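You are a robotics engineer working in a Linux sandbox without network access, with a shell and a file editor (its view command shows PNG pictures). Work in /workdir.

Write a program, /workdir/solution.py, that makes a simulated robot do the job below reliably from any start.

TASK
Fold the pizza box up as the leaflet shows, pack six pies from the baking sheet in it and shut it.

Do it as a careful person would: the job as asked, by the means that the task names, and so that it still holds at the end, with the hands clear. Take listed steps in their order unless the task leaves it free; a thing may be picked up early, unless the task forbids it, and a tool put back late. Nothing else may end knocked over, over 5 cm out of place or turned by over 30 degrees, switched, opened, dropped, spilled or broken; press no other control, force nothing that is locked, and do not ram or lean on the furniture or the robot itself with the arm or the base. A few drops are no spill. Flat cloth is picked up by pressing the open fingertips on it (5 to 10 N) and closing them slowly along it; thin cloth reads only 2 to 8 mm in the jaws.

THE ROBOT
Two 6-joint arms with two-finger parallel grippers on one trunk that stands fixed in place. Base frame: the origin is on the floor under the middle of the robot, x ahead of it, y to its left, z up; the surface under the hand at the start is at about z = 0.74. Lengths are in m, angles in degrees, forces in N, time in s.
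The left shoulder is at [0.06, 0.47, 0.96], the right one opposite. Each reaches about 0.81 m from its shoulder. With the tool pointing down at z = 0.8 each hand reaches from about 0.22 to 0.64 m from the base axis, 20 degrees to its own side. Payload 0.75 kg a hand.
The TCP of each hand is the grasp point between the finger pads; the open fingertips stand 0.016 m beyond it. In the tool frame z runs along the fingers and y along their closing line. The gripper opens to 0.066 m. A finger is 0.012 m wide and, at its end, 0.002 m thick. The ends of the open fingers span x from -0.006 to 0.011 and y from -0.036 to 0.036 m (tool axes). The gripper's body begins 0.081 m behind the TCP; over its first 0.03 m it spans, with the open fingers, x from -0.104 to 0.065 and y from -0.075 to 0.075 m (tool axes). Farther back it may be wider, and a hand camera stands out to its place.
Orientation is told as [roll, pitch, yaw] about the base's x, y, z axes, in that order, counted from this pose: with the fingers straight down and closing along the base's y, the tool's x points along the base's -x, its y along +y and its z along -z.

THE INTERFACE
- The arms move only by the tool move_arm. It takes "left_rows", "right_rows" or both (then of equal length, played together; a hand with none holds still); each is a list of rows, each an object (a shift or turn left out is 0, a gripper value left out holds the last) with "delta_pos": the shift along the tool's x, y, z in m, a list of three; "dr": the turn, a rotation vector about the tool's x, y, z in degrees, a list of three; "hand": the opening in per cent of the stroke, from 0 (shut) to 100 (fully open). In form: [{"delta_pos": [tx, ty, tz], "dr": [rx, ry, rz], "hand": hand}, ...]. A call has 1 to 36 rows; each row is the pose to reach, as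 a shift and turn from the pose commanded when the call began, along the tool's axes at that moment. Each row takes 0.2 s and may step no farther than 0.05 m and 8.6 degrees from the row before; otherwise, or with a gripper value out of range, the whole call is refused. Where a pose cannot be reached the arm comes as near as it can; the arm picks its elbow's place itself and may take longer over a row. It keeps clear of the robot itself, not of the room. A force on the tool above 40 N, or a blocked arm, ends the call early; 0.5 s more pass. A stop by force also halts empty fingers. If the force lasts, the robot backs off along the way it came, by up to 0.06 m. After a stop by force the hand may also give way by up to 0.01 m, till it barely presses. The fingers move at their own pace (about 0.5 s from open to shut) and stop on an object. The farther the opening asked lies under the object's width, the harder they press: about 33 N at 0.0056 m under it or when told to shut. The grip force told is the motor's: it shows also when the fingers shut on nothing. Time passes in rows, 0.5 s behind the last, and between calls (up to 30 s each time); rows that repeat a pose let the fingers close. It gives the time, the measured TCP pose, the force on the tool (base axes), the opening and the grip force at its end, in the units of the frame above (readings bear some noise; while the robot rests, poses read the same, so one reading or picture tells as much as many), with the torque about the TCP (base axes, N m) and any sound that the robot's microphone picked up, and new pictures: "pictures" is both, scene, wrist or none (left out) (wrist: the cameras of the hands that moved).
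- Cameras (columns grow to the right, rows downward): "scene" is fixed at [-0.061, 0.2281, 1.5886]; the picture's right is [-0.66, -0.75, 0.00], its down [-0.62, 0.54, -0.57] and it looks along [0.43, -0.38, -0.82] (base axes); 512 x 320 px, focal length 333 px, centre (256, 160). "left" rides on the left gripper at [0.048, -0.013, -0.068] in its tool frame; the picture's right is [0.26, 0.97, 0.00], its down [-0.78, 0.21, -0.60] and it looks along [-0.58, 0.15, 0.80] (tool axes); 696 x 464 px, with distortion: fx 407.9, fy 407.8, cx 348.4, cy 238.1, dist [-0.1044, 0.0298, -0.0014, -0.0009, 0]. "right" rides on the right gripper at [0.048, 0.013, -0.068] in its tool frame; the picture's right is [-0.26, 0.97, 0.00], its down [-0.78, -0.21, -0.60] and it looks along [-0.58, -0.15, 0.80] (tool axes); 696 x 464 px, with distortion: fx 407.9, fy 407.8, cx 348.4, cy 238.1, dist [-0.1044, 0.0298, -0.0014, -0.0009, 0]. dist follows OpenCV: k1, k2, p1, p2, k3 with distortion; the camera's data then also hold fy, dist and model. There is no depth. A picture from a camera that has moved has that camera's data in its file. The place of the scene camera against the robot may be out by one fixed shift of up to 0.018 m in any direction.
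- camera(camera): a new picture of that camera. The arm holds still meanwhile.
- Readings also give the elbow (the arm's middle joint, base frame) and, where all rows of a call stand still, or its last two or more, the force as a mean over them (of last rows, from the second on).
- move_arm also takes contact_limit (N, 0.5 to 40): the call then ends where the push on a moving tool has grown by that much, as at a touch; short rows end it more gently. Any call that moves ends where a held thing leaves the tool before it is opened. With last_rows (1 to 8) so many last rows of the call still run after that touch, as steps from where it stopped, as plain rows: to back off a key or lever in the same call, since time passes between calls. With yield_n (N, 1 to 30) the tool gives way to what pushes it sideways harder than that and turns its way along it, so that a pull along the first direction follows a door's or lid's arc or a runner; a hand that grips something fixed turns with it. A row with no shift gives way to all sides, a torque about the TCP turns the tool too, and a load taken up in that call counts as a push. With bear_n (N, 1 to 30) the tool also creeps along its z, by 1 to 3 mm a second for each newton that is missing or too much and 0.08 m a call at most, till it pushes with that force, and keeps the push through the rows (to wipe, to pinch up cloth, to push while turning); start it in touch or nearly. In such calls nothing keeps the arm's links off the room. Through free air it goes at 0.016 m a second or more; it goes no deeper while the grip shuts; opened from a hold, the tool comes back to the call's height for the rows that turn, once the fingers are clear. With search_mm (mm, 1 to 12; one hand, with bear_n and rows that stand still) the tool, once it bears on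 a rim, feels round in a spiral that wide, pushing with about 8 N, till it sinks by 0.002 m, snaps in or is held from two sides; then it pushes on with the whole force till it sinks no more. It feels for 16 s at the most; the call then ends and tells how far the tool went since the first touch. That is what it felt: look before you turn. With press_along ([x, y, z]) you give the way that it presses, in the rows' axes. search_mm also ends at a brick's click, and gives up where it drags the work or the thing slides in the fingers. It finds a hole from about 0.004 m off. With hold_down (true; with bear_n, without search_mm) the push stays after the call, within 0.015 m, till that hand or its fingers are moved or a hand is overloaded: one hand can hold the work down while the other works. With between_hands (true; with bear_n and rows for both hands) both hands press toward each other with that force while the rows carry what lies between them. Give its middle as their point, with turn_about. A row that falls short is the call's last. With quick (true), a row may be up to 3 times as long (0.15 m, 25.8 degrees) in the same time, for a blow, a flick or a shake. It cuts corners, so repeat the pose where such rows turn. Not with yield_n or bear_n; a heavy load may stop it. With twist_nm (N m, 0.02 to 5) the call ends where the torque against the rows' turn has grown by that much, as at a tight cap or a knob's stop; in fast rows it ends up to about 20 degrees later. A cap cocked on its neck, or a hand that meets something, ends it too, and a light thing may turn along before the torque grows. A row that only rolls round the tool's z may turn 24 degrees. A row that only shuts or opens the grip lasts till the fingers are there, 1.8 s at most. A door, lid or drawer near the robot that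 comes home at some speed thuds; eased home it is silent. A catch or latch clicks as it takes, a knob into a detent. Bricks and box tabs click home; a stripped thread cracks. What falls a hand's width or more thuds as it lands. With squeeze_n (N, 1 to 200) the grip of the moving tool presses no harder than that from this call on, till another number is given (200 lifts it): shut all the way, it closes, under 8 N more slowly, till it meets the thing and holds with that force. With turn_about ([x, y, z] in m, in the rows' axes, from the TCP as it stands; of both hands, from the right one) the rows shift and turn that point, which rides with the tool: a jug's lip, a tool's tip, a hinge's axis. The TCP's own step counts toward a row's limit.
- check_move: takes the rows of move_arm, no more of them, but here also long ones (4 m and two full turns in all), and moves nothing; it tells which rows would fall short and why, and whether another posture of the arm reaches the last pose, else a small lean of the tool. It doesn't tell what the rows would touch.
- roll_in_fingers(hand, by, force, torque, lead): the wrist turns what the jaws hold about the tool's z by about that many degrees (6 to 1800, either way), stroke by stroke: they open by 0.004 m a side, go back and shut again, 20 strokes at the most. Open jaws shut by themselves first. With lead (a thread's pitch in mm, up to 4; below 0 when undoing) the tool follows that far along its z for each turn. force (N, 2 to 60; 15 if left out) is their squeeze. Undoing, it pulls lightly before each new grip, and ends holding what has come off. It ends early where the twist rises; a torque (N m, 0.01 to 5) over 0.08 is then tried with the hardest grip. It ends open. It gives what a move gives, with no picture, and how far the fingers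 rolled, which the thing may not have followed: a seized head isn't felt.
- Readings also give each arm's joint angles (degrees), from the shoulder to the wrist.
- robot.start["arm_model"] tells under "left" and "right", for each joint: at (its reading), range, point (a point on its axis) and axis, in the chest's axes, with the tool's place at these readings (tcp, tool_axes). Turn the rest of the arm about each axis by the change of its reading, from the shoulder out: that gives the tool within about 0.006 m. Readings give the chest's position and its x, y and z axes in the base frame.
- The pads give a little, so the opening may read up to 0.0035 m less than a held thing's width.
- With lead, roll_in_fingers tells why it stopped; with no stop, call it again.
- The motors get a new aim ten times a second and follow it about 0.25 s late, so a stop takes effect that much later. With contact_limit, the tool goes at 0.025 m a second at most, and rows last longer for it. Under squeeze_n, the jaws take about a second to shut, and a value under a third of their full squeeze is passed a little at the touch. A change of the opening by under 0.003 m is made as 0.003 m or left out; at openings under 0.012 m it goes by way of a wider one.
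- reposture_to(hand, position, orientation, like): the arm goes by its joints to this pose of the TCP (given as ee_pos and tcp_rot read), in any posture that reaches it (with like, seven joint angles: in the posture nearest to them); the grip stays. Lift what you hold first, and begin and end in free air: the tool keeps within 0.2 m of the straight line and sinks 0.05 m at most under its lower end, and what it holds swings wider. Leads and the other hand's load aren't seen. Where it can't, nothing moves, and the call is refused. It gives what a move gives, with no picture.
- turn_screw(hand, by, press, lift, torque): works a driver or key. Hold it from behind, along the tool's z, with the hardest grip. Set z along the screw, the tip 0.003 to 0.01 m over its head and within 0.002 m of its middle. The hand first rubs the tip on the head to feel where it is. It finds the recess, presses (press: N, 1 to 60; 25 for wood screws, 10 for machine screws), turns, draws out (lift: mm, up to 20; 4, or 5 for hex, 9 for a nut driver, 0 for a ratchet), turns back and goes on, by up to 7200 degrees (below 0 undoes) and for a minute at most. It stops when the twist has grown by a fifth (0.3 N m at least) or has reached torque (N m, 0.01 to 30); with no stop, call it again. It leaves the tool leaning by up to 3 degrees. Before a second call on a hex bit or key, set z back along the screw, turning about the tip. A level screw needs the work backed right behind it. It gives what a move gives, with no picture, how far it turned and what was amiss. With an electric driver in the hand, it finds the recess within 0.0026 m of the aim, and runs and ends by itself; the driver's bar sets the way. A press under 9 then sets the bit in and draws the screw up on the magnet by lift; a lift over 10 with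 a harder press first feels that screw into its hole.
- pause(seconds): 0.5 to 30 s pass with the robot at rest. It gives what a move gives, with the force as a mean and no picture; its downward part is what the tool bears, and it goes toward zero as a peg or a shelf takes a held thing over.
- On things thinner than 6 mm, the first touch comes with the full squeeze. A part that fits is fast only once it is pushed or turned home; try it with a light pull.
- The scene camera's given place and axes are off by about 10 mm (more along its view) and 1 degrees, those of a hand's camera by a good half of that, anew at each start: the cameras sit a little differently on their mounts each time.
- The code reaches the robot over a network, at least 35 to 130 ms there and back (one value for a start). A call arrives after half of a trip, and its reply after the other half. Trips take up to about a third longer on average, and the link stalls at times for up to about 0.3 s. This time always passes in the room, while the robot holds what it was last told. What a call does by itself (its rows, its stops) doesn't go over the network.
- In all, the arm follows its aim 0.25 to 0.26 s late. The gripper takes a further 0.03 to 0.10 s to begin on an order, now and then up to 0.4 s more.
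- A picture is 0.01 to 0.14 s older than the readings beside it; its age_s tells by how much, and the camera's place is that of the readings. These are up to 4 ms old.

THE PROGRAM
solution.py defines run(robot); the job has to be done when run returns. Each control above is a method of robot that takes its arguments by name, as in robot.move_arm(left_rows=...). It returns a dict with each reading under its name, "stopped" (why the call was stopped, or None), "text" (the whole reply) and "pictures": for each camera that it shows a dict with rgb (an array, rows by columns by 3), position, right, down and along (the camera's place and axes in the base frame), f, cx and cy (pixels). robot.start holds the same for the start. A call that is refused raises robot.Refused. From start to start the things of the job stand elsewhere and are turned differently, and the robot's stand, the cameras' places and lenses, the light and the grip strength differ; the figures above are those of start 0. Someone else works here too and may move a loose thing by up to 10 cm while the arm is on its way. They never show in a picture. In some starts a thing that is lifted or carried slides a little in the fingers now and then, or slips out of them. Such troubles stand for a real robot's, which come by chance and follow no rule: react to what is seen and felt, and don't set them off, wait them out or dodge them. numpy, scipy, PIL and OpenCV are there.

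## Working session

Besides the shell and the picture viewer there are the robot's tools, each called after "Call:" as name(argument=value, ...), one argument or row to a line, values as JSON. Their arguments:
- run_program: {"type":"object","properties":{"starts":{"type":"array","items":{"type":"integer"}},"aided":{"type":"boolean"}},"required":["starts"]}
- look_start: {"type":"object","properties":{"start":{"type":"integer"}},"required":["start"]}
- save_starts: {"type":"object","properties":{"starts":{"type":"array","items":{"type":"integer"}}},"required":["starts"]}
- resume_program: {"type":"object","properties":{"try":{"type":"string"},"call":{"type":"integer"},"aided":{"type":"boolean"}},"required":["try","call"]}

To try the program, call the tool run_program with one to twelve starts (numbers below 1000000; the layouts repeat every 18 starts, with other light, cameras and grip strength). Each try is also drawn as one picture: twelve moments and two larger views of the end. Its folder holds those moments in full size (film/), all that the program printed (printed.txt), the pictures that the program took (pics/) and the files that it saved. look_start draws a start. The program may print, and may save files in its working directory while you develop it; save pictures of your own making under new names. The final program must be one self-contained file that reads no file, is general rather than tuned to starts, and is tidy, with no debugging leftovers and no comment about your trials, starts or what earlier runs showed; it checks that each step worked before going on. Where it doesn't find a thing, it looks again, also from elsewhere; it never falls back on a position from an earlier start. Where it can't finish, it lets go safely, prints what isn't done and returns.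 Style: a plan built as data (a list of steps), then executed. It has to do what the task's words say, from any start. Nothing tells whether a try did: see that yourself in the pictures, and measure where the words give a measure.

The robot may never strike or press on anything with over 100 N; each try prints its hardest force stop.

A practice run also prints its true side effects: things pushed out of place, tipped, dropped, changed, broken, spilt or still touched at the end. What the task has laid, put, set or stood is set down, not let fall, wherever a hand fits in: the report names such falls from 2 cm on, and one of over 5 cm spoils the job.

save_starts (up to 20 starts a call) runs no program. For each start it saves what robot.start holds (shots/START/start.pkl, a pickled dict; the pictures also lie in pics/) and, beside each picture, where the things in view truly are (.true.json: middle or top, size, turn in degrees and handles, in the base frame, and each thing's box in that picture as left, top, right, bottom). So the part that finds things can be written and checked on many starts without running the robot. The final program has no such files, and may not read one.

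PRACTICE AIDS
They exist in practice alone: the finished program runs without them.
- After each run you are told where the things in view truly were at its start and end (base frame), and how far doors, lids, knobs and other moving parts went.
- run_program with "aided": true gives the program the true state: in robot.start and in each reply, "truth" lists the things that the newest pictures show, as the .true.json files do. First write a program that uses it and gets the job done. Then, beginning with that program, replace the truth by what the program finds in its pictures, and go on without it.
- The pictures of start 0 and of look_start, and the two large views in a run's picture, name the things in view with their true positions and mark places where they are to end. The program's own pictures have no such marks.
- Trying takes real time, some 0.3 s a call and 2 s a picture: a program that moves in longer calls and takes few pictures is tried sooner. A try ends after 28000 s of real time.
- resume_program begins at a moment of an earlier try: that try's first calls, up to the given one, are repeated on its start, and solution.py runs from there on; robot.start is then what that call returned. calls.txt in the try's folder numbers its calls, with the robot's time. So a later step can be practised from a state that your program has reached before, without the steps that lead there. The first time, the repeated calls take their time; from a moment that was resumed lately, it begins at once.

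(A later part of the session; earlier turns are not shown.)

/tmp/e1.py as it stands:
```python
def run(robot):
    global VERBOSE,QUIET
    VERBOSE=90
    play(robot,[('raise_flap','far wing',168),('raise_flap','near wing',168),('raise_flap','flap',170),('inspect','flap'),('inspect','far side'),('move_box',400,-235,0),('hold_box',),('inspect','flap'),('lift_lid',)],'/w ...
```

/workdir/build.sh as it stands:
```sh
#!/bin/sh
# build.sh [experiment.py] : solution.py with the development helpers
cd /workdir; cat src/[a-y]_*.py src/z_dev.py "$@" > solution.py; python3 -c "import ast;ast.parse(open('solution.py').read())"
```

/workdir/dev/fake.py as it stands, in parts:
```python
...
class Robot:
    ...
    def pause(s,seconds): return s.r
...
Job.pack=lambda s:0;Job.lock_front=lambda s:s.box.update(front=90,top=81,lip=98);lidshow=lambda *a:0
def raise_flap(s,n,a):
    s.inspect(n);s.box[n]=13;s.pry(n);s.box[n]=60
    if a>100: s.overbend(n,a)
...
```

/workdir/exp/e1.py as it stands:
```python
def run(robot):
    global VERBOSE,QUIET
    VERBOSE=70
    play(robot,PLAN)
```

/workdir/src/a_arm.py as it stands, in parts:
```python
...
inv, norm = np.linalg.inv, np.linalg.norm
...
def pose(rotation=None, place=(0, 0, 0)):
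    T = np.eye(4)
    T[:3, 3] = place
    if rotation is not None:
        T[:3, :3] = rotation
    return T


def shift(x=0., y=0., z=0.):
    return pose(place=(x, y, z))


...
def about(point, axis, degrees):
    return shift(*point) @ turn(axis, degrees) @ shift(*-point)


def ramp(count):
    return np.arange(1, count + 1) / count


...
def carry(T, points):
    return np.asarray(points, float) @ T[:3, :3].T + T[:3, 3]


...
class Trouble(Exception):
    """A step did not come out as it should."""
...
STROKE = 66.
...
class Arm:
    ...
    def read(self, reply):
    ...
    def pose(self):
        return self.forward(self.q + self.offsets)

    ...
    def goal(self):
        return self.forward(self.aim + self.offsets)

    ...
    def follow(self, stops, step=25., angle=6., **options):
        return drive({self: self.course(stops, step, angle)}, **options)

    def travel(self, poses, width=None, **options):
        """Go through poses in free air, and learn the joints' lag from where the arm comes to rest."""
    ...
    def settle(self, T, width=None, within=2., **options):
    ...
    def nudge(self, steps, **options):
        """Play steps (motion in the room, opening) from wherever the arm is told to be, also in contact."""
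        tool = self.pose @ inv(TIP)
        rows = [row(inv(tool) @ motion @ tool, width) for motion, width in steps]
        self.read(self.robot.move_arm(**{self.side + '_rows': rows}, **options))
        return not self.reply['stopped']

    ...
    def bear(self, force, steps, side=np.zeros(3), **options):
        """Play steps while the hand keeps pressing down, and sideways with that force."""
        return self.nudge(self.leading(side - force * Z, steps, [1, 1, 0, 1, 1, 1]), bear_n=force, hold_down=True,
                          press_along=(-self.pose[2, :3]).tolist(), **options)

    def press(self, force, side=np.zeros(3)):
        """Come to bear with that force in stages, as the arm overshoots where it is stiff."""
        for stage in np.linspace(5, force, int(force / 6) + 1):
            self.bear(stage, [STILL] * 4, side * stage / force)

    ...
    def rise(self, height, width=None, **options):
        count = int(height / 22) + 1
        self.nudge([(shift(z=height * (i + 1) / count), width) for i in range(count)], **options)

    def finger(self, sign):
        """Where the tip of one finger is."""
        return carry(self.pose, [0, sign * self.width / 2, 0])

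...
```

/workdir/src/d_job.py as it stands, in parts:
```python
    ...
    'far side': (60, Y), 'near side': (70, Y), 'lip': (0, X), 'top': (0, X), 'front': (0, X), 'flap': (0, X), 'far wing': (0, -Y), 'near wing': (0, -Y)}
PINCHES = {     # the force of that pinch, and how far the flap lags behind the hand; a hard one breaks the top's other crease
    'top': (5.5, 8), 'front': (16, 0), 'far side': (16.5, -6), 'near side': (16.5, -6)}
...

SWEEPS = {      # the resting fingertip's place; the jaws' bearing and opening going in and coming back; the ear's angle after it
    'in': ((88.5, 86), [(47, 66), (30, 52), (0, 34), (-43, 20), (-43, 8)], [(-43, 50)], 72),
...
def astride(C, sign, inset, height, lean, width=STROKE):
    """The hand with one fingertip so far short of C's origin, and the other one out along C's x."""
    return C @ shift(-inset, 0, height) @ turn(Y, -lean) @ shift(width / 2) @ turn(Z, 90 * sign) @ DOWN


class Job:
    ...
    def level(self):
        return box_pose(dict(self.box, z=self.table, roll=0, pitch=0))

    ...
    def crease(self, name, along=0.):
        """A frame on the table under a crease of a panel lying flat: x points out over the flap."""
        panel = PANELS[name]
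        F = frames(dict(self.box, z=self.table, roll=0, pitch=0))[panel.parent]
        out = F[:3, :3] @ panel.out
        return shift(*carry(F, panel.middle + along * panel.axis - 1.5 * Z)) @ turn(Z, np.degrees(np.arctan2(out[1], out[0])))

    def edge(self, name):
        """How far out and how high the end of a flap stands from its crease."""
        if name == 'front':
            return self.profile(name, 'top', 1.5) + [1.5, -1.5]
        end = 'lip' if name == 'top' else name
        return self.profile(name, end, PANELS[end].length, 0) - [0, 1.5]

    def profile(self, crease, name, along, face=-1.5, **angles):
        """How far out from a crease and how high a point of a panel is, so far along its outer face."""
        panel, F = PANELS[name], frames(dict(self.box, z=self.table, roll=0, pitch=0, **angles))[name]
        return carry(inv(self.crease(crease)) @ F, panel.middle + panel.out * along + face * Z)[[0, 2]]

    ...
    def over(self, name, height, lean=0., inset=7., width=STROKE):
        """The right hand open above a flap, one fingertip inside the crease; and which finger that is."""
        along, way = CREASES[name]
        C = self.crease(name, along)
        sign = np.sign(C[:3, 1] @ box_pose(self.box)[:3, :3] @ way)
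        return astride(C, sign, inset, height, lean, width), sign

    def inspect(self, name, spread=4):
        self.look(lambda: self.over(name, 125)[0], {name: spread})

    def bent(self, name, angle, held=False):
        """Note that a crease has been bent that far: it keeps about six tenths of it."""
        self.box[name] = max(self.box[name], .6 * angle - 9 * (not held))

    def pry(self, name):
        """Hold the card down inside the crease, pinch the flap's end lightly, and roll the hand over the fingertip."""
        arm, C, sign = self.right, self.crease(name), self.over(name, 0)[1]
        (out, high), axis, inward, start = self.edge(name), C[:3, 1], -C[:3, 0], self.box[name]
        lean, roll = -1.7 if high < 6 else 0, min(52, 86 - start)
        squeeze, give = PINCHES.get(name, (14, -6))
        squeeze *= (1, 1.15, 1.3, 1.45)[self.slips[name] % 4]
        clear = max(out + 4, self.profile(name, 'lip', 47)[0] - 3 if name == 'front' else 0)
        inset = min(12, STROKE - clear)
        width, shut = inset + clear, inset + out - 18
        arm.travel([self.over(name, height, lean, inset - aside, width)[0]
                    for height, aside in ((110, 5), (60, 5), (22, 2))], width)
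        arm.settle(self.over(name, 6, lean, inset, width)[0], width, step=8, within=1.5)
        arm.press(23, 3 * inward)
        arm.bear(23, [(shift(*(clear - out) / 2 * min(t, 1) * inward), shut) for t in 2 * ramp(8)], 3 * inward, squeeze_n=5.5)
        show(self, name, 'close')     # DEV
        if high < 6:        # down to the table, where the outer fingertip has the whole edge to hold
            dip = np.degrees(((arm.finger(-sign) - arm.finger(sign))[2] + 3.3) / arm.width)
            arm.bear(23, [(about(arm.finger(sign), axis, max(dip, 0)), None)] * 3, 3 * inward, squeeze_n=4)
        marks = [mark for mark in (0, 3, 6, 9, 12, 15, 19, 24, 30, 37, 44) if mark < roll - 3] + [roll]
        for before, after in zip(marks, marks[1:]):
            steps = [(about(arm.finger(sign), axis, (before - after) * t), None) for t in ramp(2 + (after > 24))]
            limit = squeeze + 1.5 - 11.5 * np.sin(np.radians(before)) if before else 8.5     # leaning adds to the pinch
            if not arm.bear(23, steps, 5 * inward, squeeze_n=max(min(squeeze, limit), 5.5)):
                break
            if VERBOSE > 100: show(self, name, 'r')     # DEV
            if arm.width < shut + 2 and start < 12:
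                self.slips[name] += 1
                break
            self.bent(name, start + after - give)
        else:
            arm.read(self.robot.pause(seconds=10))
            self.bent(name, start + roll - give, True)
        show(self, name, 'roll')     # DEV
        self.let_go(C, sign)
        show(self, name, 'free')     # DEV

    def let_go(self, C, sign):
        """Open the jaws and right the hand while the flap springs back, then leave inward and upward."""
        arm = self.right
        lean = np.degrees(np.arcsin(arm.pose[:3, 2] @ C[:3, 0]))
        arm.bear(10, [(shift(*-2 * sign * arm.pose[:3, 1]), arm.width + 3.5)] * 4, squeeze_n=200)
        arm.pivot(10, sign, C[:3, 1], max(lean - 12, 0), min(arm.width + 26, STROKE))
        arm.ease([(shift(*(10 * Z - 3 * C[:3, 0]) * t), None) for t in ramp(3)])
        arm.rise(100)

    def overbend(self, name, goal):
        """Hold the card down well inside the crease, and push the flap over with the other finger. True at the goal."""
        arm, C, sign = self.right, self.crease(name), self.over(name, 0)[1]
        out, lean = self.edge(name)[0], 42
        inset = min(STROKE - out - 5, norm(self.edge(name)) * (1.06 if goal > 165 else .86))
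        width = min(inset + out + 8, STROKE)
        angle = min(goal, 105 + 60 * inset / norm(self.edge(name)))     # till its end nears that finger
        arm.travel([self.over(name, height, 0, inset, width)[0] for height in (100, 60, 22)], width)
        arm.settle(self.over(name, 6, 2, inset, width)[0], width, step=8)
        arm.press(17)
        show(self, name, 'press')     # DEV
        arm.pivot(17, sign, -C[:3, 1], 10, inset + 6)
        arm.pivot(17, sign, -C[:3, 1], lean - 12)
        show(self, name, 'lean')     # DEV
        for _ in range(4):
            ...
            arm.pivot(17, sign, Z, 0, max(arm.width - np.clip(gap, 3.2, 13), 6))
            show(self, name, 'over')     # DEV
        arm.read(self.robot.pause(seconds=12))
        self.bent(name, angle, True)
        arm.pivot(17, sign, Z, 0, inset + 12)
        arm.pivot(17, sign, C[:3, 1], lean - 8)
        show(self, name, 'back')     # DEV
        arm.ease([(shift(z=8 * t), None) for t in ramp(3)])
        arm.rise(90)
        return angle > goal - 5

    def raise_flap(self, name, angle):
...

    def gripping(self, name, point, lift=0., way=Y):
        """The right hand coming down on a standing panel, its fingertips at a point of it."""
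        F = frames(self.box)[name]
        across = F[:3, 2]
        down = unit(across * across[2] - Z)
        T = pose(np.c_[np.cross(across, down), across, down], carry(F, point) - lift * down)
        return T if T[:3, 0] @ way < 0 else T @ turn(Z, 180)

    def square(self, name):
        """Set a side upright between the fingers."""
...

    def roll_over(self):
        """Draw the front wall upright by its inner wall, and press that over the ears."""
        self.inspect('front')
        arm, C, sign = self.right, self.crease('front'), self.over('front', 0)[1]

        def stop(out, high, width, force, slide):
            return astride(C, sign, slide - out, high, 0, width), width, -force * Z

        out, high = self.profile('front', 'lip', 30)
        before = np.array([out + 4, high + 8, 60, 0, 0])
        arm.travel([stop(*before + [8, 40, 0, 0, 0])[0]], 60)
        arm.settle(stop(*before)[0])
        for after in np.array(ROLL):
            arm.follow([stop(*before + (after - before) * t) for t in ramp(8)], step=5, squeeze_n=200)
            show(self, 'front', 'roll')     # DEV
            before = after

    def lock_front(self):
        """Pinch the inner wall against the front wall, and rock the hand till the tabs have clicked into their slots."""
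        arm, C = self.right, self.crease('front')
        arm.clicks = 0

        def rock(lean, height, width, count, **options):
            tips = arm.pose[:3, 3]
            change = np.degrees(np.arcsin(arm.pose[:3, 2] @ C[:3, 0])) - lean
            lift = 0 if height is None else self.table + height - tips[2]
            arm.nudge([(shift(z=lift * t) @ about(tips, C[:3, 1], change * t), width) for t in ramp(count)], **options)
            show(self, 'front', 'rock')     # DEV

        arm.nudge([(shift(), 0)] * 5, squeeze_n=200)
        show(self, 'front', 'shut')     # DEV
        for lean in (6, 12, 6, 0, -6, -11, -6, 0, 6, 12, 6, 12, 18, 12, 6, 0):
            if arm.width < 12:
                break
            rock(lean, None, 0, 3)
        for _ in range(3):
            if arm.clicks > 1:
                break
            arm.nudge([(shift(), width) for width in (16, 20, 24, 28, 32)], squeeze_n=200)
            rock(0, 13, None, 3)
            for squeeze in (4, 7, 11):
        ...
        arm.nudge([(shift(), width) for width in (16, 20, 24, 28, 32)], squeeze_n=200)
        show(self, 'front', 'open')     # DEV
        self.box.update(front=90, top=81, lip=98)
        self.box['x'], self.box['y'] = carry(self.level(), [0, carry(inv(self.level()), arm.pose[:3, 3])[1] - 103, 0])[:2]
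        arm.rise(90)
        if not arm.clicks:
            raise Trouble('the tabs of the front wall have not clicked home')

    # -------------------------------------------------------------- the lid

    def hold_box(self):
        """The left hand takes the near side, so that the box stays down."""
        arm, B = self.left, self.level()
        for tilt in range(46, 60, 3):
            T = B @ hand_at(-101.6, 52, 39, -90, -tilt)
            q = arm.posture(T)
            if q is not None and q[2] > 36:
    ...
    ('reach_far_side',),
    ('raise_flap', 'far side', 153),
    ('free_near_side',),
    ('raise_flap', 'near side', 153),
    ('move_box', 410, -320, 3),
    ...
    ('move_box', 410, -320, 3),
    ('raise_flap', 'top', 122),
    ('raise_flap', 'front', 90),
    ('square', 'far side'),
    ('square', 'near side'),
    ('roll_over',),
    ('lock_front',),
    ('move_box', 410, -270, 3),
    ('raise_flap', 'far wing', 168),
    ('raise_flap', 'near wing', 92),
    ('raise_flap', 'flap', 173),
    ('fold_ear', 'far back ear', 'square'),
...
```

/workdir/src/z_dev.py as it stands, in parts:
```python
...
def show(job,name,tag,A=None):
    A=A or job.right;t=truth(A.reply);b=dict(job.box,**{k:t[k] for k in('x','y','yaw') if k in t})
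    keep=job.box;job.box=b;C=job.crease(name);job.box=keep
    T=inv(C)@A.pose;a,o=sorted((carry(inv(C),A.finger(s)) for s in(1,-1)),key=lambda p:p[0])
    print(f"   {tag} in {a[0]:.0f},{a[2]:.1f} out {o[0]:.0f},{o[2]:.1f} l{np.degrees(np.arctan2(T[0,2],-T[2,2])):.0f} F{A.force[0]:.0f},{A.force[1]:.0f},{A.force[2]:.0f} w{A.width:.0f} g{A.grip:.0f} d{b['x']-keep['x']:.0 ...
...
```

```bash
cd /workdir && cp -r src src_ctx11 && python3 - <<'E'
import re
p='src/d_job.py';s=open(p).read()
def rep(a,b,n=1):
    global s
    assert s.count(a)>=1,a
    s=s.replace(a,b) if n==0 else s.replace(a,b,n)
def between_(a,b,new):
    global s
    i=s.index(a);j=s.index(b,i);s=s[:i]+new+s[j:]
between_("PINCHES = {","SWEEPS = {",'''PINCHES = {     # the force of that pinch, the pull inward, and how far the flap lags; a hard pinch breaks the top's other crease
    'top': (5.5, 5, 8), 'front': (16, 5, 0), 'flap': (15, 7, -6)}

ROLL = [    # the inner fingertip out from the front crease and its height, the opening, and the push
    (-26, 62, 60, 1), (-40, 55, 60, 3), (-42, 47, 60, 9), (-43, 39, 56, 9), (-44, 36, 42, 6), (-62, 28, 38, 5), (-58, 18, 31, 3)]

''')
between_("    def pry(self, name):","    def let_go(",'''    def pry(self, name):
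        """Hold the card down inside the crease, pinch the flap's end lightly, and roll the hand over the fingertip."""
        arm, C, sign = self.right, self.crease(name), self.over(name, 0)[1]
        (out, high), axis, inward, start = self.edge(name), C[:3, 1], -C[:3, 0], self.box[name]
        low = high < 6 or start < 28 and name not in ('top', 'front')
        lean, roll = -1.7 * low, min(52, 86 - start)
        squeeze, pull, give = PINCHES.get(name, (16.5, 9, -6))
        squeeze *= 1 + .12 * min(self.slips[name], 2)
        clear = max(4 + np.hypot(out, high * low), self.profile(name, 'lip', 47)[0] - 3 if name == 'front' else 0)
        inset = min(12, STROKE - clear)
        width, shut = inset + clear, inset + out - 18
        arm.travel([self.over(name, height, lean, inset - aside, width)[0]
                    for height, aside in ((110, 5), (60, 5), (22, 2))], width)
        arm.settle(self.over(name, 6, lean, inset, width)[0], width, step=8, within=1.5)
        arm.press(21, 3 * inward)
        going = arm.bear(21, [(shift(*(clear - out) / 2 * min(t, 1) * inward), shut) for t in 2 * ramp(8)], 3 * inward, squeeze_n=5.5)
        show(self, name, 'close')     # DEV
        if going and low:       # down to the table, where the outer fingertip has the whole edge to hold
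            dip = np.degrees(((arm.finger(-sign) - arm.finger(sign))[2] + 3.3) / arm.width)
            going = arm.bear(21, [(about(arm.finger(sign), axis, max(dip, 0)), None)] * 3, 5 * inward, squeeze_n=4)
        marks = [mark for mark in (0, 3, 6, 9, 12, 15, 19, 24, 30, 37, 44) if mark < roll - 3] + [roll]
        for before, after in zip(marks, marks[1:]):
            drag = .8 * inward * (pull > 5 and start < 20 and after < 35)
            steps = [(shift(*drag * t) @ about(arm.finger(sign), axis, (before - after) * t), None) for t in ramp(2 + (after > 24))]
            limit = squeeze + 1.5 - 11.5 * np.sin(np.radians(before)) if before else 8.5     # leaning adds to the pinch
            if not (going and arm.bear(22, steps, (pull if start < 20 else 5) * inward, squeeze_n=max(min(squeeze, limit), 5.5))):
                break
            if VERBOSE > 100: show(self, name, 'r')     # DEV
            if arm.width < shut + 2 and start < 12:
                self.slips[name] += 1
                self.box[name] = max(start, .6 * (start + before) - 9)
                break
            self.bent(name, start + after - give)
        else:
            arm.read(self.robot.pause(seconds=10))
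            self.bent(name, start + roll - give, True)
        show(self, name, 'roll')     # DEV
        self.let_go(C, sign)

''')
rep('''and push the flap over with the other finger. True at the goal."""''','''and push the flap over with the other finger."""''')
rep("norm(self.edge(name)) * (1.06 if goal > 165 else .86))","norm(self.edge(name)) * (.86 if name == 'top' else 1.06))")
rep('''        angle = min(goal, 105 + 60 * inset / norm(self.edge(name)))     # till its end nears that finger''','''        angle = min(goal, 105 + 60 * inset / norm(self.edge(name)))     # as far as the finger has a lever''')
rep('''        arm.rise(90)
        return angle > goal - 5
''','''        arm.rise(90)
''')
between_("    def raise_flap(","    def gripping(",'''    def raise_flap(self, name, rest, goal=None):
        """Bend a flap up from flat, and on to the goal if there is one, till it springs back no farther than to rest."""
        bends = 0
        for _ in range(16):
            self.inspect(name)
            if self.box[name] > rest - 3 * max(bends - 2, 0):
                return
            if goal is None or self.box[name] < 41:
                self.pry(name)
            else:
                self.overbend(name, goal + 3 * max(bends - 1, 0))
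                bends += 1
        raise Trouble(f'the {name} does not stay up')

''')
between_("    def roll_over(","    # -------------------------------------------------------------- the lid",'''    def roll_over(self):
        """Draw the front wall upright by its inner wall, and press that over the ears; begin anew if it jams on one."""
        arm = self.right
        for attempt in range(3):
            for name in ('far side', 'near side'):
                self.square(name)
            self.inspect('front')
            C, sign = self.crease('front'), self.over('front', 0)[1]

            def stop(out, high, width, force):
                return astride(C, sign, -out, high, 0, width), width, -force * Z

            before = np.array([self.profile('front', 'lip', 17)[0] + 12, 65, 60, 0])
            arm.travel([stop(*before + [6, 50, 0, 0])[0]], 60)
            arm.settle(stop(*before)[0])
            for after in np.array(ROLL):
                if not arm.follow([stop(*before + (after - before) * t) for t in ramp(8)], step=4, squeeze_n=200) and after[1] < 30:
                    arm.follow([stop(*after)], step=4, squeeze_n=200)
                show(self, 'front', 'roll')     # DEV
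                before = after
                if after[1] < 40 and arm.pose[2, 3] - self.table > 47 and attempt < 2:
                    break
            else:
                return
            arm.rise(80, STROKE)
        
    def lock_front(self):
        """Pinch the inner wall against the front wall, and rock the hand till the tabs have clicked into their slots."""
        arm, C = self.right, self.crease('front')
        arm.clicks = 0

        def rock(change, lift, width, count, **options):
            tips = arm.pose[:3, 3]
            arm.nudge([(shift(z=lift * t) @ about(tips, C[:3, 1], -change * t), width) for t in ramp(count)], **options)
            show(self, 'front', 'rock')     # DEV

        for height in (20, 14, 24, 14, 18):
            arm.nudge([(shift(), 0)] * 5, squeeze_n=200)
            show(self, 'front', 'shut')     # DEV
            for change in (6, 6, -6, -6, -6, -5, 5, 6):      # the tabs scrape over the base
                if arm.width > 12:
                    rock(change, 0, 0, 3)
            for squeeze in (11, 18, 7):
                for change, lift in ((0, 0), (5, -1.5), (5, -1.5), (-10, 0)):
                    if arm.width < 12 and arm.clicks < 2:
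                        rock(change, lift, 0, 5, squeeze_n=squeeze)
            arm.nudge([(shift(), width) for width in (16, 20, 24, 28, 32)], squeeze_n=200)
            rock(-np.degrees(np.arcsin(arm.pose[:3, 2] @ C[:3, 0])), self.table + height - arm.pose[2, 3], None, 4)
            if arm.clicks:
                self.box.update(front=90, top=81, lip=98)
                self.box['x'], self.box['y'] = carry(self.level(), [0, carry(inv(self.level()), arm.pose[:3, 3])[1] - 103, 0])[:2]
                return arm.rise(90)
        arm.nudge([(shift(*-20 * t * C[:3, 0]), 32 + 34 * t) for t in ramp(5)])
        raise Trouble('the tabs of the front wall have not clicked home')

'''.replace("STROKE)\n        \n","STROKE)\n\n"))
rep("('raise_flap', 'far side', 153)","('raise_flap', 'far side', 87, 153)")
rep("('raise_flap', 'near side', 153)","('raise_flap', 'near side', 87, 153)")
rep("('raise_flap', 'top', 122)","('raise_flap', 'top', 65, 120)")
rep("('raise_flap', 'front', 90)","('raise_flap', 'front', 50)")
rep("""    ('square', 'far side'),
    ('square', 'near side'),
""","")
rep("('raise_flap', 'far wing', 168)","('raise_flap', 'far wing', 91, 168)")
rep("('raise_flap', 'near wing', 92)","('raise_flap', 'near wing', 51)")
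rep("('raise_flap', 'flap', 173)","('raise_flap', 'flap', 97, 173)")
open(p,'w').write(s)
E
sed -n '/    def square/,/    def move_box/p' src/d_job.py; cat dev/fake.py | head -50
```

```text
    def square(self, name):
        """Set a side upright between the fingers."""
        arm, spot = self.right, np.array([120 * np.sign(PANELS[name].middle[0]), 40, 0])
        out, self.box[name] = self.crease(name)[:3, 0], 94
        arm.swing(shift(*8 * out) @ self.gripping(name, spot, 90))
        arm.travel([shift(*8 * out) @ self.gripping(name, spot, lift) for lift in (70, 0)], 40)
        arm.travel([self.gripping(name, spot)] * 4, 0, squeeze_n=200)
        show(self, name, 'square')     # DEV
        arm.nudge([(shift(), 24)] * 3)
        arm.rise(70)
        self.box[name] = 88
        show(self, name, 'free')     # DEV

    def move_box(self, x, y, yaw):
# kinematic stand-in: checks the code paths and the reach, with stored pictures
from lib import *
import sys
exec(open('/workdir/solution.py').read())
import os;os.makedirs('/tmp/fk',exist_ok=True);os.chdir('/tmp/fk')
class Robot:
    class Refused(Exception): pass
    def __init__(s):
        s.start=pickle.load(open('/workdir/shots/0/start.pkl','rb'));s.A={k:Arm(s,k) for k in('left','right')};s.r=dict(s.start,truth=[]);s.low=[]
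    def put(s,side,T,w=None):
        A=s.A[side];q=A.inverse(T@TIP,A.q)
        if apart(A.forward(q),T@TIP)[0]>1 or (q<A.range[:,0]).any() or (q>A.range[:,1]).any() or q[2]<15: print('!! reach',side,T[:3,3],q)
        if abs(q-A.q).max()>25 and w!='j': print('!! jump',side,A.q,q)
        A.q=q;s.r=dict(s.r);s.r[side+'_ee_pos']=T[:3,3]/1000;s.r[side+'_tcp_rot']=Rot.from_matrix((T@DOWN)[:3,:3]).as_euler('xyz',degrees=True);s.r[side+'_joint angles']=np.insert(q,2,0)
        if w is not None and w!='j': s.r[side+'_gripper_width']=max(w*.00066,.002)
    def move_arm(s,**a):
        for side in s.A:
            rows=a.get(side+'_rows',[]);assert len(rows)<=36;T=s.A[side].forward(s.A[side].q)@inv(TIP);P=np.eye(4)
            for r in rows:
                D=twist(np.r_[r['dr'],np.array(r['delta_pos'])*1000]);f,t=apart(P,D);assert f<50 and t<8.6,(f,t);P=D;s.put(side,T@D,r.get('hand'))
        return s.r
    def reposture_to(s,hand,position,orientation,like):
        s.A[hand].q=np.array(like)[JOINTS];s.put(hand,pose(Rot.from_euler('xyz',orientation,degrees=True).as_matrix(),np.array(position)*1000)@DOWN,'j');return s.r
    def pause(s,seconds): return s.r
    def camera(s,camera): return s.r
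def survey(s): s.box=flat_box(368,-277,-2);s.table=740
def look(s,place,hinges={}): s.right.swing(place())
Robot.text=''
Job.survey=survey;Job.look=look;show=show if len(sys.argv)>1 else lambda *a:0
Job.pack=lambda s:0;Job.lock_front=lambda s:s.box.update(front=90,top=81,lip=98);lidshow=lambda *a:0
def raise_flap(s,n,a):
    s.inspect(n);s.box[n]=13;s.pry(n);s.box[n]=60
    if a>100: s.overbend(n,a)
Job.raise_flap=raise_flap
if __name__=='__main__': run(Robot())
```

```bash
cd /workdir && sed -i 's/^def raise_flap(s,n,a):/def raise_flap(s,n,rest,a=0):/' dev/fake.py && ./build.sh exp/e1.py && cd dev && rm -f /tmp/fk/out.txt && python3 fake.py 2>&1 | tail -5; grep -c . /tmp/fk/out.txt; grep "!!" /tmp/fk/out.txt | head; cd ..
```

```text
TROUBLE the lid does not go down 522
43
!! jump right [-10.7  26.2 123.6  78.    8.7  -0.4] [-11.   26.3 125.2 107.5   9.3 -30.3]
!! jump right [-10.3  28.3 121.8 123.    9.2 -45. ] [ -9.9  28.4 119.3  86.7   6.9  -8.4]
!! jump right [ -9.9  28.4 119.3  86.7   6.9  -8.4] [ -9.4  28.8 116.7  46.8   8.4  31.8]
!! jump right [-10.1   5.9 128.5  40.   11.8  38. ] [-10.6   5.4 131.1  66.2   9.2  11.6]
!! jump right [-10.6   5.4 131.1  66.2   9.2  11.6] [-11.1   5.2 133.6 100.3   9.5 -22.8]
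!! jump right [-11.1   5.2 133.6 100.3   9.5 -22.8] [-11.6   5.2 135.9 125.1  12.7 -47.8]
!! jump right [-11.1   5.9 134.5 105.6   8.9 -28.4] [-10.6   6.2 131.9  67.5   8.2   9.9]
!! jump right [-10.6   6.2 131.9  67.5   8.2   9.9] [-10.1   6.7 129.3  38.1  10.9  39.6]
```

```bash
cd /workdir && grep -B1 "!!" /tmp/fk/out.txt | grep "=="
```

```text
== raise_flap far wing 91 168 @ 279 18:26
```

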